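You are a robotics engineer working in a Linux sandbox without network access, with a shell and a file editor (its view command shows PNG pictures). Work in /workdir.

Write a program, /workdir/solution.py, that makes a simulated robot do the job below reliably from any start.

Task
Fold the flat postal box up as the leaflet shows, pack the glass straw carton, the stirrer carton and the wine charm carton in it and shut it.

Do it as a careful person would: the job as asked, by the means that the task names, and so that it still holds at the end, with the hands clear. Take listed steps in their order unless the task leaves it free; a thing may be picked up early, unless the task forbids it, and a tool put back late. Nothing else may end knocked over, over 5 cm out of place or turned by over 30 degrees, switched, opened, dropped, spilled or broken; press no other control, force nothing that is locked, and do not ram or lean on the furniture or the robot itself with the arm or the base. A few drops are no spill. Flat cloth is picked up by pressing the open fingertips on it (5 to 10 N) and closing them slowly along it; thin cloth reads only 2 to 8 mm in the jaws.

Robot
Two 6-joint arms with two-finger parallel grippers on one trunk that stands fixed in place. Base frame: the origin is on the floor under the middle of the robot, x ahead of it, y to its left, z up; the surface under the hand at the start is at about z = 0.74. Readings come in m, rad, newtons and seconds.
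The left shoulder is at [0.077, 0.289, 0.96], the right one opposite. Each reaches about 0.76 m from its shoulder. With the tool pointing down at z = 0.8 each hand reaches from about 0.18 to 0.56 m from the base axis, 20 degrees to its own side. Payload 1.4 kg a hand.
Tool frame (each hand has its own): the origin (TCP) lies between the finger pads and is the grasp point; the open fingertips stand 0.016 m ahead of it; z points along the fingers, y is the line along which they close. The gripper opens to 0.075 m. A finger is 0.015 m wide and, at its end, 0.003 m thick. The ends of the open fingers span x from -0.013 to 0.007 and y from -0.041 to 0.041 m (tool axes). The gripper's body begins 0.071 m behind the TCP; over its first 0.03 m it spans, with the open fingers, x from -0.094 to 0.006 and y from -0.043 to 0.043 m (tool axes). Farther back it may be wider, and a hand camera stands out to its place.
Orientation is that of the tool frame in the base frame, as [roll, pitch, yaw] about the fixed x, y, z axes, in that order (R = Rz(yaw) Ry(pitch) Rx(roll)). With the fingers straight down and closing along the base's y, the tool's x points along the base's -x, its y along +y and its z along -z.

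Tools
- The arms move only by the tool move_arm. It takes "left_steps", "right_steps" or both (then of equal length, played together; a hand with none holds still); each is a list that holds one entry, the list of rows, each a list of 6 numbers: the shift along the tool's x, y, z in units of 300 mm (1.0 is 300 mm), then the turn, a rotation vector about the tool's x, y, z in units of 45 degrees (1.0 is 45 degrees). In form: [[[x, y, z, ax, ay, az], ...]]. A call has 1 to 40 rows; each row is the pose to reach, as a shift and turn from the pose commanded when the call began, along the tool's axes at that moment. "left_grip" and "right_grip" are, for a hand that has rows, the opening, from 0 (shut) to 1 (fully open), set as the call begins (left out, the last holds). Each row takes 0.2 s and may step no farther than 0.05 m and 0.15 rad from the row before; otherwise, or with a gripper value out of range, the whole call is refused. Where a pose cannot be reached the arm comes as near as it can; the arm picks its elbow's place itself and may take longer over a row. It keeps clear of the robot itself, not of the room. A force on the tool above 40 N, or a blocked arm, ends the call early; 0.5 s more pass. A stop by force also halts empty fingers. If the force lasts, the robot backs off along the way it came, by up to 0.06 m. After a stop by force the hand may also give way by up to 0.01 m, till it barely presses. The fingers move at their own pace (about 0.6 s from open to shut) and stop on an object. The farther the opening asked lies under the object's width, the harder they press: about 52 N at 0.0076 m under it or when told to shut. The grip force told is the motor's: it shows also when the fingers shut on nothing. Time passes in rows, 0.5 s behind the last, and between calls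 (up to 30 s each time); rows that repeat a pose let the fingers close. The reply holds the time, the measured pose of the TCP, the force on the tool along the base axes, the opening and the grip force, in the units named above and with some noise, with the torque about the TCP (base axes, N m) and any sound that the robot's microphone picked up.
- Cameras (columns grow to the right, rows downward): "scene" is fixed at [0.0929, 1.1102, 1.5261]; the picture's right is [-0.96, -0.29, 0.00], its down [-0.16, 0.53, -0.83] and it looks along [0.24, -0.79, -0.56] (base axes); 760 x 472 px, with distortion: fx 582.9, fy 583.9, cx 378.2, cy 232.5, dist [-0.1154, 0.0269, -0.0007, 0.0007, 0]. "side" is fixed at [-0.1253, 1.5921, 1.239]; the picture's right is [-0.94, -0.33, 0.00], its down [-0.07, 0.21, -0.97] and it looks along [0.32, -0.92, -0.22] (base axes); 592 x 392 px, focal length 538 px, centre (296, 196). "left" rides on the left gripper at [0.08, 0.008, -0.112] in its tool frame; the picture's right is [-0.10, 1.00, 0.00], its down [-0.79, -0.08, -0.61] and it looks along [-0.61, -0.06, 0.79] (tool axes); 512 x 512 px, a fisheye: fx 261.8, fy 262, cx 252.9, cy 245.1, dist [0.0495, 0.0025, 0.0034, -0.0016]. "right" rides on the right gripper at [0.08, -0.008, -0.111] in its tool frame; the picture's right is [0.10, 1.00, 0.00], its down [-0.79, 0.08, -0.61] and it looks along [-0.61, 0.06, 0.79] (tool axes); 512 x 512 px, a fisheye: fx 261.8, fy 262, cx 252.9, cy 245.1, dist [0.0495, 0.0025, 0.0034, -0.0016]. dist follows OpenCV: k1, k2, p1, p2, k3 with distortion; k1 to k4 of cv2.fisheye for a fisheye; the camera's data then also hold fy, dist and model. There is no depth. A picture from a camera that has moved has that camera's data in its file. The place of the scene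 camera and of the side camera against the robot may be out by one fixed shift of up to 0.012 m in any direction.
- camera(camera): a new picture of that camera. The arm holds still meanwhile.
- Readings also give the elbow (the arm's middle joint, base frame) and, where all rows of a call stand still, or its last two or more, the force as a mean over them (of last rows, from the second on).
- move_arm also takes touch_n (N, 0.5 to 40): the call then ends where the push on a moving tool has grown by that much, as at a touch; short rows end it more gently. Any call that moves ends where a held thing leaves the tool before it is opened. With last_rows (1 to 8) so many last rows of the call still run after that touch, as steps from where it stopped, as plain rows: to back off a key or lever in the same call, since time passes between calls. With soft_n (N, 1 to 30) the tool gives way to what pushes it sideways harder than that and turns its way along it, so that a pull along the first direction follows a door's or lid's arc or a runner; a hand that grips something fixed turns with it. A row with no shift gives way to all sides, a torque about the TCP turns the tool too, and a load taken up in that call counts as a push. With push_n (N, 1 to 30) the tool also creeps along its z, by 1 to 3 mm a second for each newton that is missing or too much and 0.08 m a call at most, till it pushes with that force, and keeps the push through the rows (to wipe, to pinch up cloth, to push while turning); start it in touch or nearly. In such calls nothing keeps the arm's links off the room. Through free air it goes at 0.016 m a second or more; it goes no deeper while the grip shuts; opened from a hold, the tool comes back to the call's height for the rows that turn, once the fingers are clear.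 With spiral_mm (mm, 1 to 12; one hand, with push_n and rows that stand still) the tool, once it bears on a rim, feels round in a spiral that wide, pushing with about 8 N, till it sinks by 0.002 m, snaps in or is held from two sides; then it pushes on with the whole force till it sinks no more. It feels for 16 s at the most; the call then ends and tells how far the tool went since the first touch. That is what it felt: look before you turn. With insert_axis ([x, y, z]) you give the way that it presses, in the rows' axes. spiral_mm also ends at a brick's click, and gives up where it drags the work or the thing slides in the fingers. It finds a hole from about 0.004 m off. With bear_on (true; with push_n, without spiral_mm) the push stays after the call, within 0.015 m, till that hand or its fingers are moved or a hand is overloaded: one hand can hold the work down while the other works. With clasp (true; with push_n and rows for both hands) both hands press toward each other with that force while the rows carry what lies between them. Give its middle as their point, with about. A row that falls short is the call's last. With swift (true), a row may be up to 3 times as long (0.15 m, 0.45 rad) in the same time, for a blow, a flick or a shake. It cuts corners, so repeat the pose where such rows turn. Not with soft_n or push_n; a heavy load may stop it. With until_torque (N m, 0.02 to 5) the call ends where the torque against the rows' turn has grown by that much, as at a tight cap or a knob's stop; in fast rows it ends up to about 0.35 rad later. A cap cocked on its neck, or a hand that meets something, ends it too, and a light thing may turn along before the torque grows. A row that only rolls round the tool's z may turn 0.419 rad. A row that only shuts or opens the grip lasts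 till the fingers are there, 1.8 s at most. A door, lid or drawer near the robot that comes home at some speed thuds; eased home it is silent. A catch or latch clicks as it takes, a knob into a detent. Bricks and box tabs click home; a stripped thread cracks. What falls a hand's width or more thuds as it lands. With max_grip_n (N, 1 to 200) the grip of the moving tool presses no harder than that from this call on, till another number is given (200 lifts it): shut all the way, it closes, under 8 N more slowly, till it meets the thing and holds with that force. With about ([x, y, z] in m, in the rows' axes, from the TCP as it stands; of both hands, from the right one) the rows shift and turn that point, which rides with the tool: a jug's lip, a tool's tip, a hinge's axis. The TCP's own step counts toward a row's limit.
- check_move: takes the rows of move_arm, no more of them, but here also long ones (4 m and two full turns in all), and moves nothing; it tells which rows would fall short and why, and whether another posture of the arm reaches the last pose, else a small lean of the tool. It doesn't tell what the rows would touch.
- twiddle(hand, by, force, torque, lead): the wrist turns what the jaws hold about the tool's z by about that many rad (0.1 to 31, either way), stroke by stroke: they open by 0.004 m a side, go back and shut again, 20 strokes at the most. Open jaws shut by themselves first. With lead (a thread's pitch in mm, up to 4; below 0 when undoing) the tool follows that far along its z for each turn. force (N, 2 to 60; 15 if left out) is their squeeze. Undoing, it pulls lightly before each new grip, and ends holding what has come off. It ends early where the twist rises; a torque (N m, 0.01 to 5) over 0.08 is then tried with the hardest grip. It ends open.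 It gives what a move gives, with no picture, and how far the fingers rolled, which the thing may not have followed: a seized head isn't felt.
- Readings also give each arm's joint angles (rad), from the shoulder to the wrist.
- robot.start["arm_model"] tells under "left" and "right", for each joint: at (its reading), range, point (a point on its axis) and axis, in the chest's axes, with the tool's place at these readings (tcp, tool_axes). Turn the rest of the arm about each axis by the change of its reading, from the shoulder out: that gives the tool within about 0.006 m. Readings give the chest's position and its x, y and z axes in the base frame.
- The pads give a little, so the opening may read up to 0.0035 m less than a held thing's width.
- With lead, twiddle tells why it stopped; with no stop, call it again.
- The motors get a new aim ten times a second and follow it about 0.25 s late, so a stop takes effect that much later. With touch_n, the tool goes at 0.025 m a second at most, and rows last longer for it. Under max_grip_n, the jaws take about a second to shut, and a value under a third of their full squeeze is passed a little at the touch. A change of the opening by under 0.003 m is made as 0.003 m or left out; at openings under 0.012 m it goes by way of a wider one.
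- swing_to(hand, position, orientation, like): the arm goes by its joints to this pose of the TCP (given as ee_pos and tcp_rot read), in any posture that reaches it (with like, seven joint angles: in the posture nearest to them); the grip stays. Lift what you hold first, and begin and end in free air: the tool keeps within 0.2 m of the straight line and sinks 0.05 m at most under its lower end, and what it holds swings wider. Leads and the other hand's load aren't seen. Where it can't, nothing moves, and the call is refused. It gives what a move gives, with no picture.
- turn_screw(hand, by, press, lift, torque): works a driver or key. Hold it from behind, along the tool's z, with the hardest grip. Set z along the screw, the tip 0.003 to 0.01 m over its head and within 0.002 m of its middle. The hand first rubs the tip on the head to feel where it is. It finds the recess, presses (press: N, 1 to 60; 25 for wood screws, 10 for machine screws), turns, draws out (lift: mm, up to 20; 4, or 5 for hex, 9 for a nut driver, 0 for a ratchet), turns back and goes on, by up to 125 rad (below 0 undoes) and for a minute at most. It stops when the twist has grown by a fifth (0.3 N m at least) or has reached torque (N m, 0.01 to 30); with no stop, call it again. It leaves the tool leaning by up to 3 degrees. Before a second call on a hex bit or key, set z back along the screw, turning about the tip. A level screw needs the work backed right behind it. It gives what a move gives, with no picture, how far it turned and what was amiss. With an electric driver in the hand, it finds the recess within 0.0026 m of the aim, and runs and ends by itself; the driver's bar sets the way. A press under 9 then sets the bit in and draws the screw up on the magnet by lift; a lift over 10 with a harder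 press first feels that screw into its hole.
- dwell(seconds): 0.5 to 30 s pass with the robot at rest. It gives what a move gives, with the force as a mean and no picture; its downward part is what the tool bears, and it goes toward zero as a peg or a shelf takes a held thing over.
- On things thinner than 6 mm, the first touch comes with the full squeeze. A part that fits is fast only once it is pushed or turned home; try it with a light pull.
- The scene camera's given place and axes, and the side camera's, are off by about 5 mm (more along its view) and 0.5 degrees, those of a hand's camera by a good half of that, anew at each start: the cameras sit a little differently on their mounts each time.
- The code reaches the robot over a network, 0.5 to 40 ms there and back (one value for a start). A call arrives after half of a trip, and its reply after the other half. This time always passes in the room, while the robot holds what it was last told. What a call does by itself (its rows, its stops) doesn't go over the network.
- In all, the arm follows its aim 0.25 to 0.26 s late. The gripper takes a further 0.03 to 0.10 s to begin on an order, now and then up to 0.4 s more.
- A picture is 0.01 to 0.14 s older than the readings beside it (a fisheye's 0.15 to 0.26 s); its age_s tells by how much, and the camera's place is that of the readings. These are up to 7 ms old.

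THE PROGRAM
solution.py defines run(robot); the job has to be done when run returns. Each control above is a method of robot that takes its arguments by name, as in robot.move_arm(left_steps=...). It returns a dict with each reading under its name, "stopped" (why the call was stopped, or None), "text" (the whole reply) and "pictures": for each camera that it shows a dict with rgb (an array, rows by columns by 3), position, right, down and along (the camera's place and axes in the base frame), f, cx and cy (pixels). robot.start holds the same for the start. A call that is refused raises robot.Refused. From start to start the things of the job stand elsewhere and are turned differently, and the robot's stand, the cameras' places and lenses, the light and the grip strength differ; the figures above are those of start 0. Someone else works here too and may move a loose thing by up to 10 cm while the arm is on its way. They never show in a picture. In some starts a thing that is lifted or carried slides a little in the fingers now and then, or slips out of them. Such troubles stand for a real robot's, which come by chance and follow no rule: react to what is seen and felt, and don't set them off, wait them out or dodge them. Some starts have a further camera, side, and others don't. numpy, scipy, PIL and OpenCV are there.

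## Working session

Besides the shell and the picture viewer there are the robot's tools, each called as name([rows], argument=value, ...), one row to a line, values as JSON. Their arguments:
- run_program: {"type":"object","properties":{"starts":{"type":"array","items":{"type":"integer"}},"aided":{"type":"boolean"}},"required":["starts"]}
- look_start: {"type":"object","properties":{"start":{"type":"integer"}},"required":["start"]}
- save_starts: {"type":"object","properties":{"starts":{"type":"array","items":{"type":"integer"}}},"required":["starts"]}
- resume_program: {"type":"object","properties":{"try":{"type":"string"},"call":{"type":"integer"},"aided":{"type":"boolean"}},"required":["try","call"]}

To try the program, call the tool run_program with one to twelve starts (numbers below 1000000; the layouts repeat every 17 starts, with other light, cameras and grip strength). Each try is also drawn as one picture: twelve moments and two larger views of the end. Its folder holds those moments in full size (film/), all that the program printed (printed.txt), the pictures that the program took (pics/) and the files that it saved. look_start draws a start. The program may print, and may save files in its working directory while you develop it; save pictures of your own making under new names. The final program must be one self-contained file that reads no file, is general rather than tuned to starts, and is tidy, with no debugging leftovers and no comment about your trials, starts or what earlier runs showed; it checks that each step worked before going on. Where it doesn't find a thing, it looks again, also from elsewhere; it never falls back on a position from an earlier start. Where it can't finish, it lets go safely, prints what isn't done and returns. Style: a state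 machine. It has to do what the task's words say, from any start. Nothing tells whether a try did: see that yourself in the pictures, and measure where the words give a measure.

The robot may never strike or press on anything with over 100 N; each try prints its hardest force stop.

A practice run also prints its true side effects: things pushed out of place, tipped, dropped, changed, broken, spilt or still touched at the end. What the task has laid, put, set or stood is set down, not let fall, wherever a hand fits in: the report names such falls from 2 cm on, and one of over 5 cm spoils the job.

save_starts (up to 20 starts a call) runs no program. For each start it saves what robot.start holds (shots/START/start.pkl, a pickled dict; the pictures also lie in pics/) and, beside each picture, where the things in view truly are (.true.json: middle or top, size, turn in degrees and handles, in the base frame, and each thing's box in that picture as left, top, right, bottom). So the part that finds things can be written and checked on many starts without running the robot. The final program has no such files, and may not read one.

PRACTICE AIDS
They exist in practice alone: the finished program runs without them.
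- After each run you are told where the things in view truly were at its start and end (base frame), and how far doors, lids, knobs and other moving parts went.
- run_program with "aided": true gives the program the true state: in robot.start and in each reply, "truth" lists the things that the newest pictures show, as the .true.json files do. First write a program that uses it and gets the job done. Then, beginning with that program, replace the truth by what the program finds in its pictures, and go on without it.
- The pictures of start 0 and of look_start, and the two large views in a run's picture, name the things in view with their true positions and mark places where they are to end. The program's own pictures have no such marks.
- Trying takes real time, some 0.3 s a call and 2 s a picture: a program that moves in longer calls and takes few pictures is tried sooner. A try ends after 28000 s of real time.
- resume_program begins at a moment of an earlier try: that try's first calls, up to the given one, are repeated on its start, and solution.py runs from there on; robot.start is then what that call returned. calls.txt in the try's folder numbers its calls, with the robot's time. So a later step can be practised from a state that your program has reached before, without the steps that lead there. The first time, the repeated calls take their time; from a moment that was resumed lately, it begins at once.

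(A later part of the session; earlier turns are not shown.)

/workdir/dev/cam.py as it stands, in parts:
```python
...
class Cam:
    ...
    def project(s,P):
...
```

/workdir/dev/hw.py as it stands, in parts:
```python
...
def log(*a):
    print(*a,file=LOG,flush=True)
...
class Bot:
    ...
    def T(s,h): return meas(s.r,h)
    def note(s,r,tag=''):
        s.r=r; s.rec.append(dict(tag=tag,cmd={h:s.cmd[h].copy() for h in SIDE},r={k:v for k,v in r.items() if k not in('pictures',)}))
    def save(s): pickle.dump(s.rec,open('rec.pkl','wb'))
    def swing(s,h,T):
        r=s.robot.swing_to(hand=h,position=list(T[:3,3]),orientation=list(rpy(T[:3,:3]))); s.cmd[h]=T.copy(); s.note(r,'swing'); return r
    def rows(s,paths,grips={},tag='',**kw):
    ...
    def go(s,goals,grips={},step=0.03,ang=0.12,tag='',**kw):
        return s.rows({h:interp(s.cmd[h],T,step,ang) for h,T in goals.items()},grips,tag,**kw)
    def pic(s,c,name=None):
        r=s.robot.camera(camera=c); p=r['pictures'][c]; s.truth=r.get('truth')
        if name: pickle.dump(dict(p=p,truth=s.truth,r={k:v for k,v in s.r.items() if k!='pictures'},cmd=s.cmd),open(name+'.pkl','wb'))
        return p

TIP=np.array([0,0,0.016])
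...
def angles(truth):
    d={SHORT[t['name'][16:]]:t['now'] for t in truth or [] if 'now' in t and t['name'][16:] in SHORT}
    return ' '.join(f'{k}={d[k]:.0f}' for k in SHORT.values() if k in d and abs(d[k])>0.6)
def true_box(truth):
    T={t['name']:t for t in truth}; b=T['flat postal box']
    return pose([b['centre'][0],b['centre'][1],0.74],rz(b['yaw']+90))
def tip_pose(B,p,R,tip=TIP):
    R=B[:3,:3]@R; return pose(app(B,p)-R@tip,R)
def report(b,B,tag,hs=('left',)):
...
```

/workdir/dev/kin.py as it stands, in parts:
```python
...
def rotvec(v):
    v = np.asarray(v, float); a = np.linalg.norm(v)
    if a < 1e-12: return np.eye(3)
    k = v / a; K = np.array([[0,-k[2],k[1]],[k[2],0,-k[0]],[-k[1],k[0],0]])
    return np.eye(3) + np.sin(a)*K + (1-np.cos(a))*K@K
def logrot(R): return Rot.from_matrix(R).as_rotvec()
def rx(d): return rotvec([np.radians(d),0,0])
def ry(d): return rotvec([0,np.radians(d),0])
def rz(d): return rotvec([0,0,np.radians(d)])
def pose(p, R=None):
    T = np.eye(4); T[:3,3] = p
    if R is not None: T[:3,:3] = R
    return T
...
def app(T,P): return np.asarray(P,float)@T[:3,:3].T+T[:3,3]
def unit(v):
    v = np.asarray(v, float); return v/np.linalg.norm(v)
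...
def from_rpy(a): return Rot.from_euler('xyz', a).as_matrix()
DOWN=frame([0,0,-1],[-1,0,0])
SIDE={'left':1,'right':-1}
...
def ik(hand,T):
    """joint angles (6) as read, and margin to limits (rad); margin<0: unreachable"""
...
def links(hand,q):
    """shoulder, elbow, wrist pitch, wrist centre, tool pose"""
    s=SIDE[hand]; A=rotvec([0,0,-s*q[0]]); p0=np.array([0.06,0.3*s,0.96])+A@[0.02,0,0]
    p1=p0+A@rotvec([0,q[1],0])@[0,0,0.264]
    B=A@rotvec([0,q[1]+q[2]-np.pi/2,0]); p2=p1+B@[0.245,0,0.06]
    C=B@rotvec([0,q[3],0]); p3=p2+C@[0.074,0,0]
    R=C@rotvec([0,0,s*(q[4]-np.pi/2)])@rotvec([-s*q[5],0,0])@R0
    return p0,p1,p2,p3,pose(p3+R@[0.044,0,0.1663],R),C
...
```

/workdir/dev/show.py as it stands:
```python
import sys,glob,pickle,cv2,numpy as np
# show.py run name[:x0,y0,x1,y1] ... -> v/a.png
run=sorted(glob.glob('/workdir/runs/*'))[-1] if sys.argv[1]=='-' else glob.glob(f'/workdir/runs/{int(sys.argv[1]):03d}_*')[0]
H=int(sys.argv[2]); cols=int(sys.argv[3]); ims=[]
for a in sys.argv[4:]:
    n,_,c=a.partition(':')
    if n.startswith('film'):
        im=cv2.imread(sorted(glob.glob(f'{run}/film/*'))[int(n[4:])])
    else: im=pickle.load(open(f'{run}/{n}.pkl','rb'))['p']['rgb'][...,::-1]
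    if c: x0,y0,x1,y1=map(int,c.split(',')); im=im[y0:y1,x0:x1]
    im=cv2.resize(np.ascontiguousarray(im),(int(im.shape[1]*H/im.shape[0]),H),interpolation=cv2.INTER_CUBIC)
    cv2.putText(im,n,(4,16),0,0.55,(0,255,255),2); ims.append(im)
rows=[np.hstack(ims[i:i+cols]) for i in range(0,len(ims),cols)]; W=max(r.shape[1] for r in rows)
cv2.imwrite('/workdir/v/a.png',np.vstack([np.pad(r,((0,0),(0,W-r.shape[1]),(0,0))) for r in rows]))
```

```bash
cd /workdir; cat $(ls -d runs/* | tail -1)/log.txt
```

```text
hold t=6.5 r tip [ -0.1 -44.7   5.6] F [-5. -7. 14.] box [1 1 1] -92 0 
pad12 down t=10.9 l tip [  3.5 132.2   5.9] F [-1.  1.  5.] box [0 0 1] -92 0 
 in t=12.8 l tip [  3.7 114.4   4.4] F [4. 5. 2.] box [0 0 1] -92 0 
 up0.004 t=13.9 l tip [  2.7 114.2   5.3] F [ 6.  5. -2.] box [0 0 1] -92 0 
 up0.008 t=14.7 l tip [  2.9 114.1   7.3] F [ 5.  6. -3.] box [0 0 1] -92 0 L=2
 up0.011 t=15.4 l tip [  2.6 114.1   9.6] F [ 4.  5. -4.] box [0 0 1] -92 0 L=4
 up0.014 t=16.1 l tip [  2.7 114.1  11. ] F [ 3.  4. -5.] box [0 0 1] -92 0 L=6
 up0.017 t=16.8 l tip [  1.8 101.2  17.1] F [ 3.  1. -3.] box [0 0 1] -92 0 
 up0.02 t=17.5 l tip [-2.9 99.8 20.2] F [ 2.  1. -2.] box [0 0 1] -92 0 
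 up0.024 t=18.2 l tip [-3.5 99.4 24.3] F [ 1.  1. -3.] box [0 0 1] -92 0 
 up0.03 t=19.2 l tip [-5.4 99.7 29.5] F [-1.  0. -3.] box [0 0 1] -92 0 
 out t=20.7 l tip [  0.5 144.3  29. ] F [-5. -2.  1.] box [0 0 1] -92 0 
closed5 down t=25.0 l tip [  4.2 166.   -1.2] F [0. 0. 5.] box [0 0 1] -92 0 
 in t=27.6 l tip [  4.9 154.3  -1.7] F [4. 8. 2.] box [1 0 1] -92 0 
 up0.004 t=28.7 l tip [  3.7 154.   -0.3] F [ 6.  9. -1.] box [1 0 1] -92 0 
 up0.008 t=29.4 l tip [  3.5 153.7   2.2] F [ 4.  8. -3.] box [1 0 1] -92 0 L=3
 up0.011 t=30.1 l tip [  3.3 153.4   4.3] F [ 4.  8. -4.] box [1 0 1] -92 0 L=5
 up0.014 t=30.9 l tip [  3.5 153.5   5.8] F [ 3.  8. -5.] box [1 0 1] -92 0 L=6
 up0.017 t=31.6 l tip [  3.6 152.6   8.7] F [ 3.  8. -4.] box [1 0 1] -92 0 L=8
 up0.02 t=32.3 l tip [ -0.9 124.   13.3] F [ 2.  0. -2.] box [1 1 1] -92 0 
 up0.024 t=33.0 l tip [ -2.  123.8  17.7] F [ 3. -0. -3.] box [1 1 1] -92 0 
 up0.03 t=34.0 l tip [ -4.2 122.8  22.7] F [ 6.  1. -4.] box [1 1 1] -92 0 
 out t=35.9 l tip [ -0.2 181.5  21.4] F [-8. -2.  2.] box [1 1 1] -92 0 
closed5fast down t=40.2 l tip [  3.2 171.2  -1.1] F [-2.  0.  5.] box [0 0 1] -92 0 
 in t=42.6 l tip [  4.1 154.   -1.4] F [4. 7. 3.] box [0 0 1] -92 0 
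 up0.03 t=44.7 l tip [ -4.6 129.   22.1] F [ 4. -0. -4.] box [0 0 1] -92 0 
 out t=46.4 l tip [  1.  182.1  22.5] F [-6. -2.  2.] box [0 0 1] -92 0 
padfast down t=51.0 l tip [  3.4 133.    5.9] F [-2.  1.  5.] box [0 0 1] -92 0 
 in t=53.3 l tip [  3.9 114.    3.6] F [ 5.  5. -0.] box [0 0 1] -92 0 
 up0.03 t=55.4 l tip [-4.2 92.9 30. ] F [ 3.  1. -3.] box [0 0 1] -92 0 
 out t=57.2 l tip [  0.3 145.8  29.4] F [-1. -2.  0.] box [0 0 1] -92 0 
```

```bash
cd /workdir/dev; cat >> kin.py <<'E'
def jac(hand,q):
    s=SIDE[hand]; p0,p1,p2,p3,T,C=links(hand,q); y=C[:,1]
    ax=np.array([[0,0,-s],y,y,y,s*C[:,2],-s*T[:3,2]]); pt=np.array([[0.06,0.3*s,0.96],p0,p1,p2,p3,p3])
    return np.vstack([np.cross(ax,T[:3,3]-pt).T,ax.T])
E
python3 - <<'E'
import pickle,glob
from kin import *
np.set_printoptions(precision=2,suppress=True,linewidth=150)
for h in SIDE:
  E=[];Tq=[]
  for f in ('005','006','007'):
    rec=pickle.load(open(glob.glob(f'../runs/{f}*/rec.pkl')[0],'rb'))
    for e in rec[2:]:
        qc=ik(h,e['cmd'][h])[0]; T=pose(e['r'][h+'_ee_pos'],from_rpy(e['r'][h+'_tcp_rot'])); qm=ik(h,T)[0]
        tau=jac(h,qm).T@np.r_[e['r'][h+'_contact_force'],e['r'][h+'_torque']]
        E.append(qm-qc);Tq.append(tau)
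        if f=='007' and h=='left' and len(E)%3==0: print(np.degrees(logrot(T[:3,:3]@DOWN.T)),(qm-qc)*1e3,tau)
  E=np.array(E);Tq=np.array(Tq)
  for j in range(6):
    p=np.polyfit(E[:,j],Tq[:,j],1); print(h,j,p,np.std(Tq[:,j]-np.polyval(p,E[:,j])).round(3),np.std(Tq[:,j]).round(3))
E
python3 show.py - 400 3 pad12:260,150,380,270 closed5:180,130,300,250
```

```text
[ 0.76 -1.1  -1.46] [ -3.15 -10.3  -10.16  -0.01  11.26   6.17] [-0.31 -0.15  0.3   0.36  0.19  0.02]
[-11.21  -0.33  -1.97] [ -4.61 -15.03  -2.49   7.52  12.72  -3.03] [-0.2  -0.79 -0.56  0.04  0.06  0.01]
[-8.57 -0.02 -1.99] [-20.95  17.52  -9.98  -9.35  59.79 -20.53] [-1.63 -0.41 -2.1  -1.54  0.74 -0.25]
[-8.58 -0.14 -2.  ] [-20.74  25.76  -3.67 -25.94  59.69 -20.31] [-1.37  0.99 -0.48 -1.04  0.7  -0.23]
[-10.9    1.14  -2.29] [-1.13 19.43  2.48 -5.03 19.52 -7.83] [-0.27  0.55 -0.22 -0.55  0.38 -0.11]
[-5.46  1.05 -1.65] [ 5.23 17.77  7.63 -8.22 -5.72 10.53] [ 0.41  1.16  1.39  0.44 -0.27  0.09]
[ 1.   -0.53 -2.03] [-39.    -4.53 -19.49  10.33 104.04 -39.55] [-2.42 -1.59 -2.03 -0.87  1.19 -0.37]
[ 1.12 -0.42 -2.09] [-35.8   19.29  -6.57 -24.53 106.21 -37.36] [-2.66  0.17 -1.45 -1.35  1.28 -0.41]
[-3.86  0.49 -2.77] [  0.64  18.73  -0.54 -11.08  20.06 -13.01] [ 0.03  0.33 -0.41 -0.59  0.16 -0.1 ]
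[-3.82 -0.34 -1.82] [  4.53 -12.77  13.16 -11.77  18.9    8.15] [0.04 0.88 2.8  1.93 0.08 0.12]
[-3.88 -0.5  -2.23] [ -3.2  -21.63  -8.64  17.73  17.84  -6.67] [-0.22 -1.27 -0.11  0.6   0.12 -0.02]
[-3.82 -0.46 -1.83] [  3.52 -13.28   8.34  -8.36  18.51   7.14] [0.1  0.46 1.99 1.45 0.04 0.11]
[-11.33  -0.46  -2.33] [ -2.93 -20.1   -8.7   16.91  10.4   -7.5 ] [-0.39 -1.46 -0.3   0.47  0.25 -0.05]
[-10.81  -0.21  -2.01] [  2.76 -11.83   8.29  -7.36  19.41   3.76] [ 0.43  0.15  0.54  0.33 -0.12  0.15]
left 0 [75.64 -0.03] 0.375 1.107
left 1 [30.11 -0.39] 0.793 0.921
left 2 [89.23 -0.31] 0.886 1.293
left 3 [16.34 -0.36] 0.868 0.896
left 4 [12.63  0.01] 0.174 0.404
left 5 [10.21 -0.01] 0.093 0.154
right 0 [18.18  0.07] 0.301 0.303
right 1 [65.43  0.18] 0.389 1.135
right 2 [34.65 -0.42] 0.333 0.371
right 3 [15.29  0.41] 0.262 0.577
right 4 [ 8.11 -0.32] 0.109 0.131
right 5 [6.19 0.11] 0.042 0.043
```

View /workdir/v/a.png

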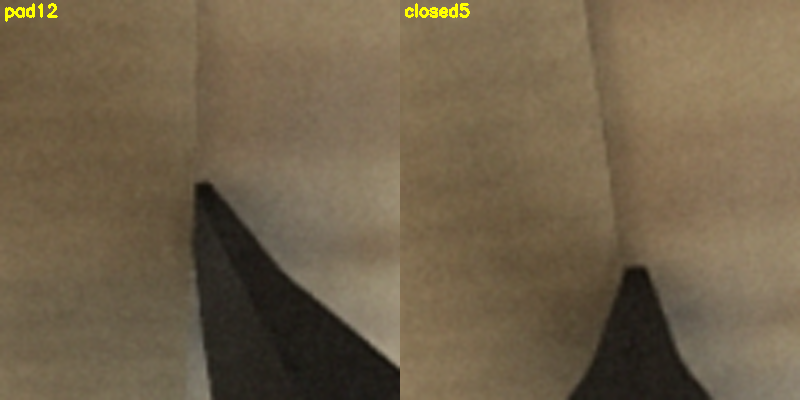

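```bash
cd /workdir/dev && cat >> hw.py <<'E'
KP=np.array([80,80,80,40,11,10.])
def loaded(h,T,F,tip=TIP):
    """command under which the tool, standing at T, pushes with F at tip"""
    q,_=ik(h,T); F=np.asarray(F,float)
    tau=jac(h,q).T@np.r_[F,np.cross(T[:3,:3]@tip,F)]
    return links(h,q+tau/KP)[4]
E
cat > e1.py <<'E'
def run(robot):
    b=Bot(robot); B=true_box(robot.start['truth'])
    Rr=rx(25)@rz(60)@DOWN
    b.swing('left',tip_pose(B,[0,0.17,0.08],DOWN))
    b.swing('right',tip_pose(B,[0,-0.05,0.08],Rr))
    b.go({'right':tip_pose(B,[0,-0.05,0.02],Rr)},{'right':0})
    b.go({'right':loaded('right',tip_pose(B,[0,-0.05,0.004],Rr),[0,0,-20])},step=0.006); report(b,B,'hold',['right'])
    PAD=np.array([0,0.0375,0.016])
    tests=[('pad15',rx(-15)@DOWN,1,PAD,12),('closed15',rx(-15)@DOWN,0,TIP,12),('pad8',rx(-10)@DOWN,1,PAD,14)]
    for name,R,g,tip,N in tests:
        B=true_box(b.r['truth'])
        P=lambda v,z,n=0,fz=0: loaded('left',tip_pose(B,[0,v,z],R,tip),B[:3,:3]@[0,-n,fz],tip)
        b.go({'left':P(0.17,0.07)},{'left':g})
        b.go({'left':P(0.163,0.015)},step=0.01)
        b.go({'left':P(0.163,0,0,-6)},step=0.005); report(b,B,name+' down')
        b.go({'left':P(0.153,0,N,-4)},step=0.005); report(b,B,' in')
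        for z in (0.0,0.004,0.008,0.012,0.016,0.02,0.025,0.03):
            b.go({'left':P(0.1+np.sqrt(0.053**2-z*z),z,N,2)},step=0.005); report(b,B,f' up{z}')
            if z>0.006 and 'L=' not in angles(b.r['truth']): break
        b.go({'left':P(0.18,0.03)},step=0.01); report(b,B,' out')
        if 'L=' in angles(b.r['truth']):
            b.go({'left':P(0.18,0.08)});b.go({'left':tip_pose(B,[0,0.135,0.07],DOWN)},{'left':0});b.go({'left':tip_pose(B,[0,0.135,-0.005],DOWN)},step=0.01)
            b.go({'left':tip_pose(B,[0,0.135,0.06],DOWN)}); report(b,B,' flattened')
    # back ear, pushed toward -u with the finger's back
    B=true_box(b.r['truth']); tip=np.array([0.006,0,0.016]); R=ry(0)@DOWN
    P=lambda u,z,n=0,fz=0: loaded('left',tip_pose(B,[u,0.125,z],R,tip),B[:3,:3]@[-n,0,fz],tip)
    R=rz(90)@DOWN
    tip=TIP; R=ry(-12)@rz(-90)@DOWN
    P=lambda u,z,n=0,fz=0: loaded('left',tip_pose(B,[-u,0.125,z],R,tip),B[:3,:3]@[n,0,fz],tip)
    b.go({'left':P(0.145,0.07)},{'left':0}); b.go({'left':P(0.143,0.015)},step=0.01)
    b.go({'left':P(0.143,0,0,-6)},step=0.005); report(b,B,'ear down')
    b.go({'left':P(0.133,0,8,-4)},step=0.005); report(b,B,' in')
    for z in (0.0,0.004,0.008,0.012,0.016,0.02,0.025,0.03,0.035,0.04):
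        b.go({'left':P(0.073+np.sqrt(0.06**2-z*z),z,7,2)},step=0.005); report(b,B,f' up{z}')
    b.go({'left':P(0.16,0.04)},step=0.01); report(b,B,' out')
    b.save()
E
cat kin.py hw.py e1.py > ../solution.py
```

```text
(no output)
```

run_program(starts=[0], aided=true)

```text
start 0: the program ran to its end; ended at 94 s after 70 calls; force stops 0; side effects: postal box is still touched; picture: runs/008_start0/film.png
truly, at the start (base frame, m): flat postal box middle [0.393, 0.166, 0.741], turned -92.0 degrees; glass straw carton middle [0.25, -0.158, 0.753], turned 71.0 degrees; flat postal box inside top [0.395, 0.166, 0.743], turned -92.0 degrees; stirrer carton middle [0.319, -0.185, 0.753], turned 68.0 degrees; wine charm carton middle [0.387, -0.213, 0.754], turned 65.0 degrees; white order tray middle [0.319, -0.185, 0.746], turned 68.0 degrees; flat postal box front wall middle [0.29, 0.169, 0.741], turned to -0.0 degrees (shut 90.0, open 0.0); flat postal box wall top middle [0.26, 0.17, 0.741], turned to -0.0 degrees (shut 90.0, open 0.0); flat postal box right front ear middle [0.287, 0.041, 0.741], turned to -0.0 degrees (shut 90.0, open 0.0); flat postal box inner wall middle [0.231, 0.171, 0.741], turned to 0.0 degrees (shut 90.0, open 0.0); flat postal box right side middle [0.39, 0.038, 0.741], turned to 0.0 degrees (shut 90.0, open 0.0); flat postal box left front ear middle [0.295, 0.297, 0.741], turned to -0.0 degrees (shut 90.0, open 0.0); flat postal box back wall middle [0.497, 0.162, 0.741], turned to -0.0 degrees (shut 90.0, open 0.0); flat postal box left side middle [0.397, 0.294, 0.741], turned to 0.0 degrees (shut 90.0, open 0.0); flat postal box right back ear middle [0.492, 0.035, 0.741], turned to 0.0 degrees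 (shut 90.0, open 0.0); flat postal box left back ear middle [0.5, 0.29, 0.741], turned to 0.0 degrees (shut 90.0, open 0.0)
truly, at the end (base frame, m): flat postal box middle [0.401, 0.167, 0.741], turned -95.0 degrees; glass straw carton middle [0.25, -0.158, 0.753], turned 71.0 degrees; flat postal box inside top [0.402, 0.167, 0.743], turned -95.0 degrees; stirrer carton middle [0.319, -0.185, 0.753], turned 68.0 degrees; wine charm carton middle [0.387, -0.213, 0.754], turned 65.0 degrees; flat postal box right side middle [0.39, 0.039, 0.742], turned to 0.1 degrees (shut 90.0, open 0.0); flat postal box left front ear middle [0.311, 0.298, 0.761], turned to 21.4 degrees (shut 90.0, open 0.0); flat postal box front wall middle [0.298, 0.176, 0.742], turned to 0.0 degrees (shut 90.0, open 0.0); flat postal box right front ear middle [0.287, 0.048, 0.742], turned to 0.0 degrees (shut 90.0, open 0.0); flat postal box back wall middle [0.503, 0.158, 0.741], turned to 0.0 degrees (shut 90.0, open 0.0); flat postal box right back ear middle [0.492, 0.031, 0.742], turned to 0.1 degrees (shut 90.0, open 0.0); flat postal box inner wall middle [0.239, 0.181, 0.742], turned to -0.0 degrees (shut 90.0, open 0.0); flat postal box wall top middle [0.268, 0.178, 0.742], turned to -0.0 degrees (shut 90.0, open 0.0); flat postal box left side middle [0.411, 0.293, 0.751], turned to 19.8 degrees (shut 90.0, open 0.0); flat postal box left back ear middle [0.514, 0.284, 0.75], turned to 0.0 degrees (shut 90.0, open 0.0); flat postal box lid middle [0.601, 0.15, 0.742], turned to -0.0 degrees (shut 90.0, open 0.0)
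truly, parts that move: flat postal box front wall turns from 90 (shut) to 0 (open) degrees: -0 at the start, -0 to -0 on the way, 0 at the end; flat postal box wall top turns from 90 (shut) to 0 (open) degrees: -0 at the start, -0 to -0 on the way, -0 at the end; flat postal box right front ear turns from 90 (shut) to 0 (open) degrees: -0 at the start, -0 to -0 on the way, 0 at the end; flat postal box inner wall turns from 90 (shut) to 0 (open) degrees: 0 at the start, 0 to 0 on the way, -0 at the end; flat postal box right side turns from 90 (shut) to 0 (open) degrees: 0 at the start, 0 to 0.1 on the way, 0.1 at the end; flat postal box left front ear turns from 90 (shut) to 0 (open) degrees: -0 at the start, -0.6 to 49.5 on the way, 21.4 at the end; flat postal box back wall turns from 90 (shut) to 0 (open) degrees: -0 at the start, -0 to 0.1 on the way, 0 at the end; flat postal box left side turns from 90 (shut) to 0 (open) degrees: 0 at the start, 0 to 68.5 on the way, 19.8 at the end
```

```bash
cd /workdir; cat $(ls -d runs/* | tail -1)/log.txt
```

```text
hold t=8.2 r tip [ -9.  -56.9   3.5] F [ -7. -10.  24.] box [1 0 1] -92 0 
pad15 down t=12.8 l tip [ -4.6 128.5   8.4] F [-2.  1.  6.] box [0 0 1] -92 0 
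 in t=15.9 l tip [ -4.3 112.8  10.2] F [-1. 12.  4.] box [0 0 1] -92 0 
 up0.0 t=17.0 l tip [ -3.6 112.9  10.9] F [ 2. 13. -1.] box [0 0 1] -92 0 
 up0.004 t=17.8 l tip [ -3.9 112.8  11.3] F [ 3. 12. -2.] box [0 0 1] -92 0 
 up0.008 t=18.5 l tip [ -3.8 112.3  13.6] F [ 2. 12. -4.] box [0 0 1] -92 0 L=2
 up0.012 t=19.2 l tip [ -4.1 112.   17. ] F [ 2. 12. -4.] box [0 0 1] -92 0 L=6
 up0.016 t=19.9 l tip [ -3.8 111.7  19.7] F [ 0. 12. -3.] box [ 0 -1  1] -92 0 L=9
 up0.02 t=20.6 l tip [ -3.5 110.7  23.5] F [ 4. 12. -6.] box [ 0 -1  1] -92 0 L=13
 up0.025 t=21.6 l tip [ -3.3 108.9  29.2] F [ 1. 11. -3.] box [ 0 -1  1] -92 0 L=20
 up0.03 t=22.5 l tip [-6.8 57.1 45.9] F [-1. -0. -3.] box [ 0 -1  1] -92 0 L=4
 out t=24.8 l tip [ -0.6 140.1  42.1] F [-4. -1.  1.] box [ 0 -1  1] -92 0 L=4
 flattened t=30.1 l tip [ -3.3 133.6  52.8] F [ 4. -1. -3.] box [ 0 -1  1] -92 0 L=3
closed15 down t=34.6 l tip [ -3.  165.4  -0.6] F [-2.  0.  6.] box [0 0 1] -92 0 L=3
 in t=37.8 l tip [ -2.9 153.    0.6] F [ 2. 15.  4.] box [0 0 1] -92 0 L=3
 up0.0 t=38.9 l tip [ -2.7 152.7   1.5] F [-1. 13. -2.] box [0 0 1] -92 0 L=3
 up0.004 t=39.6 l tip [ -2.8 152.7   1.8] F [ 1. 12. -1.] box [0 0 1] -92 0 L=3
 up0.008 t=40.3 l tip [ -2.8 152.4   2.3] F [ 0. 13. -2.] box [0 0 1] -92 0 L=4
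 up0.012 t=41.1 l tip [ -2.3 152.2   7.3] F [ 3. 12. -4.] box [0 0 1] -92 0 L=9
 up0.016 t=41.8 l tip [ -2.5 151.5  10.2] F [ 0. 12. -2.] box [0 0 1] -92 0 L=12
 up0.02 t=42.5 l tip [ -2.4 150.3  14.1] F [-0. 14. -2.] box [0 0 1] -92 0 L=16
 up0.025 t=43.4 l tip [ -2.  148.2  19.4] F [ 1. 14. -2.] box [0 0 1] -92 0 L=23
 up0.03 t=44.4 l tip [ -2.2 145.   26.5] F [-0. 12. -1.] box [0 0 1] -92 0 L=31
 out t=46.7 l tip [  0.9 176.8  32.8] F [-6. -2.  1.] box [0 0 1] -92 0 L=11
 flattened t=52.0 l tip [ -3.5 134.2  54.2] F [ 2.  1. -3.] box [0 0 1] -92 0 L=9
pad8 down t=56.3 l tip [ -3.8 127.8   4.7] F [1. 1. 4.] box [1 0 1] -92 0 L=9
 in t=59.9 l tip [ -3.8 109.7   6.7] F [ 3. 13.  4.] box [1 0 1] -92 0 L=9
 up0.0 t=61.0 l tip [ -3.4 109.6   7.6] F [ 4. 13. -1.] box [1 0 1] -92 0 L=9
 up0.004 t=61.7 l tip [ -3.8 109.3   9.9] F [ 3. 13. -1.] box [1 0 1] -92 0 L=11
 up0.008 t=62.4 l tip [ -3.8 108.2  14.2] F [ 2. 12.  0.] box [1 0 1] -92 0 L=16
 up0.012 t=63.1 l tip [ -4.3 106.9  18.1] F [-4. 10.  1.] box [1 0 1] -92 0 L=21
 up0.016 t=63.9 l tip [ -4.1 105.7  22.2] F [ 2. 11.  0.] box [1 0 1] -92 0 L=25
 up0.02 t=64.6 l tip [ -4.1 103.5  26.4] F [-1. 11. -1.] box [1 0 1] -92 0 L=30
 up0.025 t=65.5 l tip [ -3.8 100.1  31.4] F [-1. 11.  0.] box [1 0 1] -92 0 L=37
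 up0.03 t=66.4 l tip [-3.7 76.9 42.4] F [ 0.  7. -1.] box [1 0 1] -92 0 L=68
 out t=69.0 l tip [ -1.4 140.1  39.1] F [-5. -1.  1.] box [1 0 1] -92 0 L=35
 flattened t=74.0 l tip [ -3.8 135.4  52.1] F [-0.  0. -2.] box [1 0 1] -92 0 L=19
ear down t=80.6 l tip [-149.3  124.6   -0.1] F [-3. -1. 11.] box [0 0 1] -92 0 L=19
 in t=83.4 l tip [-132.   124.1    2.5] F [-5. -2.  4.] box [1 0 1] -93 0 L=18
 up0.0 t=84.3 l tip [-129.5  125.2    3.9] F [-2. -1. -2.] box [2 0 1] -93 0 L=19
 up0.004 t=85.1 l tip [-128.7  124.8    6.7] F [-2.  0. -5.] box [2 0 1] -93 0 L=19 lf=3
 up0.008 t=85.8 l tip [-126.9  124.6   11. ] F [-3.  0. -4.] box [3 1 1] -94 0 L=19 lf=7
 up0.012 t=86.5 l tip [-125.3  124.3   15.3] F [-4. -1. -6.] box [3 1 1] -94 0 L=19 lf=11
 up0.016 t=87.2 l tip [-123.2  123.4   19.5] F [-3. -1. -4.] box [4 1 1] -94 0 L=19 lf=15
 up0.02 t=88.0 l tip [-120.4  123.3   24.2] F [-3. -1. -4.] box [5 2 1] -95 0 L=19 lf=20
 up0.025 t=88.9 l tip [-116.2  122.5   30.4] F [-3. -1. -5.] box [5 2 1] -95 0 L=18 lf=27
 up0.03 t=89.8 l tip [-112.3  121.4   36.9] F [-2. -0. -3.] box [5 2 1] -95 0 L=16 lf=35
 up0.035 t=90.7 l tip [-107.5  121.3   42.6] F [-2. -2. -3.] box [6 2 1] -95 0 L=14 lf=42
 up0.04 t=91.6 l tip [-102.1  121.5   47.5] F [-2. -2. -2.] box [6 2 1] -95 0 L=12 lf=50
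 out t=93.8 l tip [-156.5  124.4   40.6] F [ 4.  0. -3.] box [6 2 1] -95 0 L=20 lf=21
```

```bash
cd /workdir/dev && cat > e1.py <<'E'
def run(robot):
    b=Bot(robot); B=true_box(robot.start['truth'])
    Rr=rx(25)@rz(60)@DOWN
    b.swing('left',tip_pose(B,[0,0.17,0.08],DOWN))
    b.swing('right',tip_pose(B,[0,-0.05,0.08],Rr))
    b.go({'right':tip_pose(B,[0,-0.05,0.02],Rr)},{'right':0})
    b.go({'right':loaded('right',tip_pose(B,[0,-0.05,0.004],Rr),[0,0,-20])},step=0.006); report(b,B,'hold',['right'])
    R=rx(-15)@DOWN; tip=TIP; N=12
    P=lambda v,z,n=0,fz=0: loaded('left',tip_pose(B,[0,v,z],R,tip),B[:3,:3]@[0,-n,fz],tip)
    b.go({'left':P(0.17,0.07)},{'left':0})
    b.go({'left':P(0.163,0.015)},step=0.01)
    b.go({'left':P(0.163,0,0,-6)},step=0.005); report(b,B,' down')
    b.go({'left':P(0.153,0,N,-4)},step=0.005); report(b,B,' in')
    b.rows({'left':[P(0.1+np.sqrt(0.053**2-z*z),z,N,2) for z in np.arange(0,0.033,0.004)]}); report(b,B,' up')
    b.go({'left':P(0.18,0.035)},step=0.01); report(b,B,' out')
    R=rx(-35)@DOWN
    b.go({'left':P(0.175,0.008)},step=0.01); b.go({'left':P(0.155,0.006)},step=0.005); report(b,B,' under')
    def arc(a): 
        return P(0.1015+0.04*np.cos(np.radians(a-5)),0.005+0.04*np.sin(np.radians(a-5)),2*np.sin(np.radians(a)),2*np.cos(np.radians(a)))
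    a0=10
    for a1 in (60,90,110,130,150,165,175):
        b.rows({'left':[arc(a) for a in np.arange(a0,a1+1,5)]}); report(b,B,f'fold {a1}')
        if a1==150:
            b.note(robot.dwell(seconds=10)); report(b,B,' held')
        a0=int(0.6*a1-25)
        b.rows({'left':[arc(a) for a in np.arange(a1,a0,-10)]+[arc(a0)]}); report(b,B,' back')
        if a1 in(130,175):
            b.note(robot.dwell(seconds=20)); report(b,B,' wait')
    b.save()
E
cat kin.py hw.py e1.py > ../solution.py
```

```text
(no output)
```

run_program(starts=[0], aided=true)

```text
start 0: the program ran to its end; ended at 119 s after 29 calls; force stops 0; side effects: postal box is still touched; picture: runs/009_start0/film.png
truly, at the start (base frame, m): flat postal box middle [0.393, 0.166, 0.741], turned -92.0 degrees; glass straw carton middle [0.25, -0.158, 0.753], turned 71.0 degrees; flat postal box inside top [0.395, 0.166, 0.743], turned -92.0 degrees; stirrer carton middle [0.319, -0.185, 0.753], turned 68.0 degrees; wine charm carton middle [0.387, -0.213, 0.754], turned 65.0 degrees; white order tray middle [0.319, -0.185, 0.746], turned 68.0 degrees; flat postal box front wall middle [0.29, 0.169, 0.741], turned to -0.0 degrees (shut 90.0, open 0.0); flat postal box wall top middle [0.26, 0.17, 0.741], turned to -0.0 degrees (shut 90.0, open 0.0); flat postal box right front ear middle [0.287, 0.041, 0.741], turned to -0.0 degrees (shut 90.0, open 0.0); flat postal box inner wall middle [0.231, 0.171, 0.741], turned to 0.0 degrees (shut 90.0, open 0.0); flat postal box right side middle [0.39, 0.038, 0.741], turned to 0.0 degrees (shut 90.0, open 0.0); flat postal box left front ear middle [0.295, 0.297, 0.741], turned to -0.0 degrees (shut 90.0, open 0.0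); flat postal box back wall middle [0.497, 0.162, 0.741], turned to -0.0 degrees (shut 90.0, open 0.0); flat postal box left side middle [0.397, 0.294, 0.741], turned to 0.0 degrees (shut 90.0, open 0.0); flat postal box right back ear middle [0.492, 0.035, 0.741], turned to 0.0 degrees (shut 90.0, open 0.0); flat postal box left back ear middle [0.5, 0.29, 0.741], turned to 0.0 degrees (shut 90.0, open 0.0)
truly, at the end (base frame, m): flat postal box middle [0.395, 0.165, 0.741], turned -92.0 degrees; glass straw carton middle [0.25, -0.158, 0.753], turned 71.0 degrees; flat postal box inside top [0.397, 0.165, 0.743], turned -92.0 degrees; stirrer carton middle [0.319, -0.185, 0.753], turned 68.0 degrees; wine charm carton middle [0.387, -0.213, 0.754], turned 65.0 degrees; flat postal box left side middle [0.4, 0.293, 0.742], turned to 0.0 degrees (shut 90.0, open 0.0); flat postal box right side middle [0.39, 0.037, 0.742], turned to 0.1 degrees (shut 90.0, open 0.0); flat postal box left front ear middle [0.298, 0.298, 0.742], turned to -0.0 degrees (shut 90.0, open 0.0); flat postal box front wall middle [0.292, 0.17, 0.742], turned to 0.0 degrees (shut 90.0, open 0.0); flat postal box right front ear middle [0.287, 0.042, 0.742], turned to 0.0 degrees (shut 90.0, open 0.0); flat postal box left back ear middle [0.503, 0.289, 0.742], turned to 0.0 degrees (shut 90.0, open 0.0); flat postal box back wall middle [0.498, 0.161, 0.741], turned to 0.0 degrees (shut 90.0, open 0.0); flat postal box right back ear middle [0.492, 0.033, 0.742], turned to 0.1 degrees (shut 90.0, open 0.0); flat postal box wall top middle [0.262, 0.171, 0.742], turned to -0.0 degrees (shut 90.0, open 0.0); flat postal box inner wall middle [0.233, 0.172, 0.742], turned to -0.0 degrees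 (shut 90.0, open 0.0); flat postal box left lid wing middle [0.604, 0.274, 0.742], turned to -0.0 degrees (shut 90.0, open 0.0)
truly, parts that move: flat postal box front wall turns from 90 (shut) to 0 (open) degrees: -0 at the start, -0 to -0 on the way, 0 at the end; flat postal box wall top turns from 90 (shut) to 0 (open) degrees: -0 at the start, -0 to -0 on the way, -0 at the end; flat postal box right front ear turns from 90 (shut) to 0 (open) degrees: -0 at the start, -0 to -0 on the way, 0 at the end; flat postal box inner wall turns from 90 (shut) to 0 (open) degrees: 0 at the start, 0 to 0 on the way, -0 at the end; flat postal box right side turns from 90 (shut) to 0 (open) degrees: 0 at the start, 0 to 0.1 on the way, 0.1 at the end; flat postal box left front ear turns from 90 (shut) to 0 (open) degrees: -0 at the start, -0 to -0 on the way, -0 at the end; flat postal box back wall turns from 90 (shut) to 0 (open) degrees: -0 at the start, -0 to -0 on the way, 0 at the end; flat postal box left side turns from 90 (shut) to 0 (open) degrees: 0 at the start, 0 to 0 on the way, 0 at the end
```

```bash
cd /workdir; cat $(ls -d runs/* | tail -1)/log.txt
```

```text
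hold t=7.6 r tip [ -7.  -58.1   3.8] F [-4. -5. 23.] box [1 0 1] -92 0 
 down t=12.2 l tip [ -5.3 166.3  -0.3] F [-6. -2.  5.] box [1 0 1] -92 0 
 in t=15.3 l tip [ -4.1 152.7   0.3] F [ 0. 13.  6.] box [1 0 1] -92 0 
 up t=17.6 l tip [-2.3 91.8 36.6] F [ 1.  0. -2.] box [ 2 -1  1] -92 0 
 out t=19.9 l tip [  1.1 177.6  37. ] F [-5. -2.  1.] box [ 2 -1  1] -92 0 
 under t=22.6 l tip [ -1.8 158.9   4.8] F [ 2.  2. -1.] box [ 2 -1  1] -92 0 
fold 60 t=25.3 l tip [ -0.1 119.4  35.6] F [ 6.  4. -4.] box [ 2 -1  1] -92 0 
 back t=27.1 l tip [  1.6 134.8  18.2] F [ 2.  1. -0.] box [ 2 -1  1] -92 0 
fold 90 t=30.9 l tip [ -2.8 103.3  42.2] F [ 4.  3. -2.] box [ 2 -1  1] -92 0 
 back t=33.0 l tip [  1.4 131.1  29.6] F [-3. -2.  0.] box [ 2 -1  1] -92 0 
fold 110 t=36.9 l tip [-4.2 88.2 39.9] F [ 4.  3. -2.] box [ 2 -1  1] -92 0 
 back t=39.0 l tip [  2.3 125.9  36.3] F [-4. -3.  1.] box [ 2 -1  1] -92 0 
fold 130 t=43.1 l tip [-3.3 78.2 35.7] F [ 3.  1. -0.] box [ 2 -1  1] -92 0 
 back t=45.5 l tip [  2.5 119.7  42.3] F [-5. -2.  1.] box [ 2 -1  1] -92 0 
 wait t=66.0 l tip [  3.1 120.1  42.2] F [-2. -0.  0.] box [ 2 -1  1] -92 0 
fold 150 t=70.5 l tip [-0.6 68.5 29.3] F [3. 2. 0.] box [ 2 -1  1] -92 0 
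 held t=81.0 l tip [-1.1 68.  29.1] F [2. 1. 1.] box [ 2 -1  1] -92 0 
 back t=83.5 l tip [  1.5 112.7  46.1] F [-4. -2.  1.] box [ 2 -1  1] -92 0 
fold 165 t=88.3 l tip [ 1.6 65.2 20.6] F [0. 1. 2.] box [ 2 -1  1] -92 0 
 back t=91.0 l tip [  0.3 108.5  47. ] F [-4. -2. -0.] box [ 2 -1  1] -92 0 
fold 175 t=95.7 l tip [ 0.1 64.3 14. ] F [-1.  0.  2.] box [ 2 -1  1] -92 0 
 back t=98.5 l tip [ -1.3 104.1  44.3] F [ 1. -0. -2.] box [ 2 -1  1] -92 0 
 wait t=119.0 l tip [ -0.4 104.9  44.7] F [-0. -1.  0.] box [ 2 -1  1] -92 0 
```

```bash
cd /workdir/dev; cat > model.py <<'E'
# ---- the blank: u toward the lid, v to the left, w up; hinge lines at mid thickness
CARD=0.003
def _mirror(pts): return [(u,-v) for u,v in pts][::-1]
def _sym(half): return half+_mirror(half)
_ear=[(0.0732,0.1035),(0.132,0.1035),(0.132,0.1425),(0.112,0.1535),(0.0732,0.1535)]
_fear=[(-u,v) for u,v in _ear][::-1]
_side=[(-0.0732,0.1015),(0.0732,0.1015),(0.0732,0.1548),(-0.0732,0.1548)]
_wing=[(0.134,0.097),(0.266,0.097),(0.249,0.142),(0.187,0.142),(0.171,0.135),(0.156,0.125),(0.143,0.112)]
# name: parent, hinge point, hinge axis, outline
PANELS={
 'floor':(None,None,None,_sym([(0.0766,0.1015),(-0.0766,0.1015)])),
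 'L':('floor',(0,0.1015),(1,0),_side),'R':('floor',(0,-0.1015),(-1,0),_mirror(_side)),
 'lf':('L',(-0.0732,0),(0,1),_fear),'rf':('R',(-0.0732,0),(0,1),_mirror(_fear)),
 'lb':('L',(0.0732,0),(0,-1),_ear),'rb':('R',(0.0732,0),(0,-1),_mirror(_ear)),
 'F':('floor',(-0.0766,0),(0,1),_sym([(-0.0766,0.1025),(-0.1296,0.1025)])),
 'T':('F',(-0.1296,0),(0,1),_sym([(-0.1296,0.0985),(-0.1363,0.0985)])),
 'I':('T',(-0.1363,0),(0,1),_sym([(-0.1363,0.0985),(-0.188,0.0975),(-0.188,0.074),(-0.191,0.072),(-0.191,0.042),(-0.188,0.040)])),
 'B':('floor',(0.0766,0),(0,-1),_sym([(0.1297,0.1015),(0.0766,0.1015)])),
 'D':('B',(0.1297,0),(0,-1),_sym([(0.273,0.097),(0.1297,0.097)])),
 'lw':('D',(0,0.097),(1,0),_wing),'rw':('D',(0,-0.097),(-1,0),_mirror(_wing)),
 'P':('D',(0.273,0),(0,-1),_sym([(0.318,0.078),(0.273,0.090)])),
}
def panel_poses(ang):
    """box-frame pose of each panel's flat coordinates for hinge angles in degrees"""
    out={}
    for n,(parent,pt,ax,_) in PANELS.items():
        if parent is None: out[n]=np.eye(4); continue
        R=rotvec(np.array([*ax,0.])*np.radians(ang.get(n,0.))); p=np.array([*pt,CARD/2])
        out[n]=out[parent]@pose(p-R@p,R)
    return out
E
cat > util.py <<'E'
import pickle,json,glob
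import numpy as np,cv2
from kin import *
from cam import *
exec(open('/workdir/dev/model.py').read())
np.set_printoptions(precision=3,suppress=True,linewidth=170)
def start(s):
    d=pickle.load(open(f'/workdir/shots/{s}/start.pkl','rb')); T={}
    for f in glob.glob(f'/workdir/shots/{s}/pics/*.true.json'):
        for t in json.load(open(f))['things']: T[t['name']]=t
    return d,T
def box_of(T):
    b=T['flat postal box']; P=[];Q=[]
    ref={'left side':(0,0.1015),'right side':(0,-0.1015),'front wall':(-0.0766,0),'back wall':(0.0766,0),'wall top':(-0.1296,0),'lid':(0.1297,0),'left front ear':(-0.0732,0.1288),'right front ear':(-0.0732,-0.1288),'left back ear':(0.0732,0.1288),'right back ear':(0.0732,-0.1288),'inner wall':(-0.1363,0)}
    for n,p in ref.items():
        t=T.get('flat postal box '+n)
        if t and abs(t['pivot'][2]-0.7415)<0.0012: P.append(p);Q.append(t['pivot'][:2])
    P.append((0,0));Q.append(b['centre'][:2]); P=np.array(P)@[1,1j];Q=np.array(Q)@[1,1j]
    r=((Q-Q.mean())*np.conj(P-P.mean())).sum(); a=np.angle(r) if len(P)>2 else np.radians(b['yaw']+90); c=Q.mean()-np.exp(1j*a)*P.mean()
    return pose([c.real,c.imag,0.74],rz(np.degrees(a)))
E
python3 - <<'E'
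from util import *
rows=[]
for s in (0,6,8,11,14):
    d,T=start(s); row=[]
    for cn in ('left','scene'):
        im=cv2.GaussianBlur(d['pictures'][cn]['rgb'].astype(np.float32),(0,0),1.0)+4
        L=np.log(im); c=Cam(d['pictures'][cn]); B=box_of(T)
        uv=c.project(app(B,[0,0,0])).astype(int)
        if cn=='scene': x0=np.clip(uv[0]-200,0,360); y0=np.clip(uv[1]-150,0,172); L=L[y0:y0+300,x0:x0+400]; uv-=[x0,y0]
        else: L=L[:300,50:450]; uv-=[50,0]
        for f,g in ((L[...,0]-L[...,1],1500),(L[...,1]-L[...,2],900)):
            row.append(np.clip(128+(f-np.median(f[uv[1]-5:uv[1]+5,uv[0]-5:uv[0]+5]))*g,0,255).astype(np.uint8))
    rows.append(np.hstack(row))
cv2.imwrite('../v/a.png',cv2.resize(np.vstack(rows),None,fx=0.8,fy=0.8,interpolation=cv2.INTER_AREA))
E
```

```text
(no output)
```

View /workdir/v/a.png

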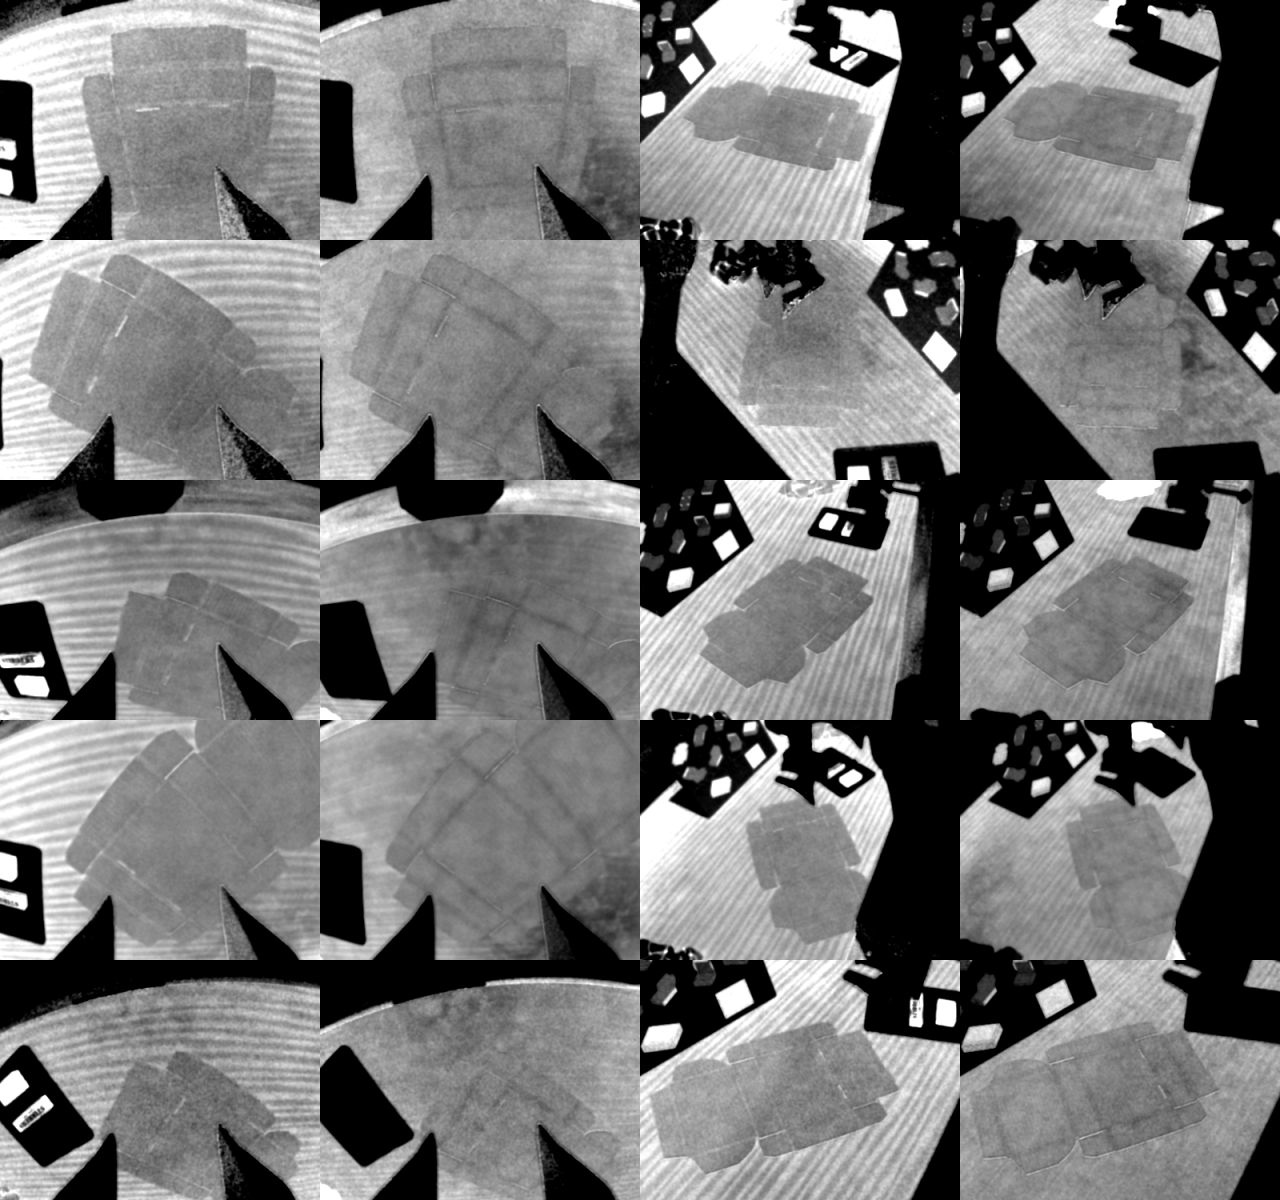

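```bash
cd /workdir/dev && cat > e1.py <<'E'
def run(robot):
    b=Bot(robot); B=true_box(robot.start['truth']); rng=np.random.default_rng(1); c=B[:3,3]
    b.pic('scene','scene')
    for h in ('left','right'):
        if h=='right': b.swing('left',pose([0.33,0.45,0.97],DOWN))
        else: b.swing('right',pose([0.33,-0.35,0.97],DOWN))
        n=0
        while n<26:
            p=c+rng.uniform(-1,1,3)*[0.14,0.18,0.05]+[0,-0.03 if h=='right' else 0,0.14]
            R=rx(rng.uniform(-50,50))@ry(rng.uniform(-45,15))@rz(rng.uniform(-120,120))@DOWN
            T=pose(p,R); cam=app(T,[0.08,0,-0.112]); look=R@unit([-0.25,0,0.97])
            if ik(h,T)[1]<0.15 or cam[0]<0.2 or unit(c-cam)@look<0.85 or cam[2]<0.87: continue
            try: b.swing(h,T)
            except robot.Refused: continue
            b.note(robot.dwell(seconds=0.5)); b.pic(h,f'{h}{n:02d}'); n+=1
        # under load
        R=rz(50 if h=='right' else 0)@DOWN
        if h=='right': R=rx(25)@R
        T=tip_pose(B,[0.03,-0.03,0.003],R); b.swing(h,pose(T[:3,3]+[0,0,0.06],T[:3,:3])); b.go({h:pose(T[:3,3]+[0,0,0.01],T[:3,:3])},{h:0})
        for k,F in enumerate([(0,0,-5),(0,0,-20),(0,4,-20),(0,-4,-20),(4,0,-20),(-4,0,-20)]):
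            b.go({h:loaded(h,T,F)},step=0.01); b.pic(h,f'{h}{n:02d}'); n+=1; report(b,B,str(F),[h])
        b.go({h:pose(T[:3,3]+[0,0,0.08],T[:3,:3])},{h:1})
    b.save()
E
cat kin.py hw.py e1.py > ../solution.py
```

```text
(no output)
```

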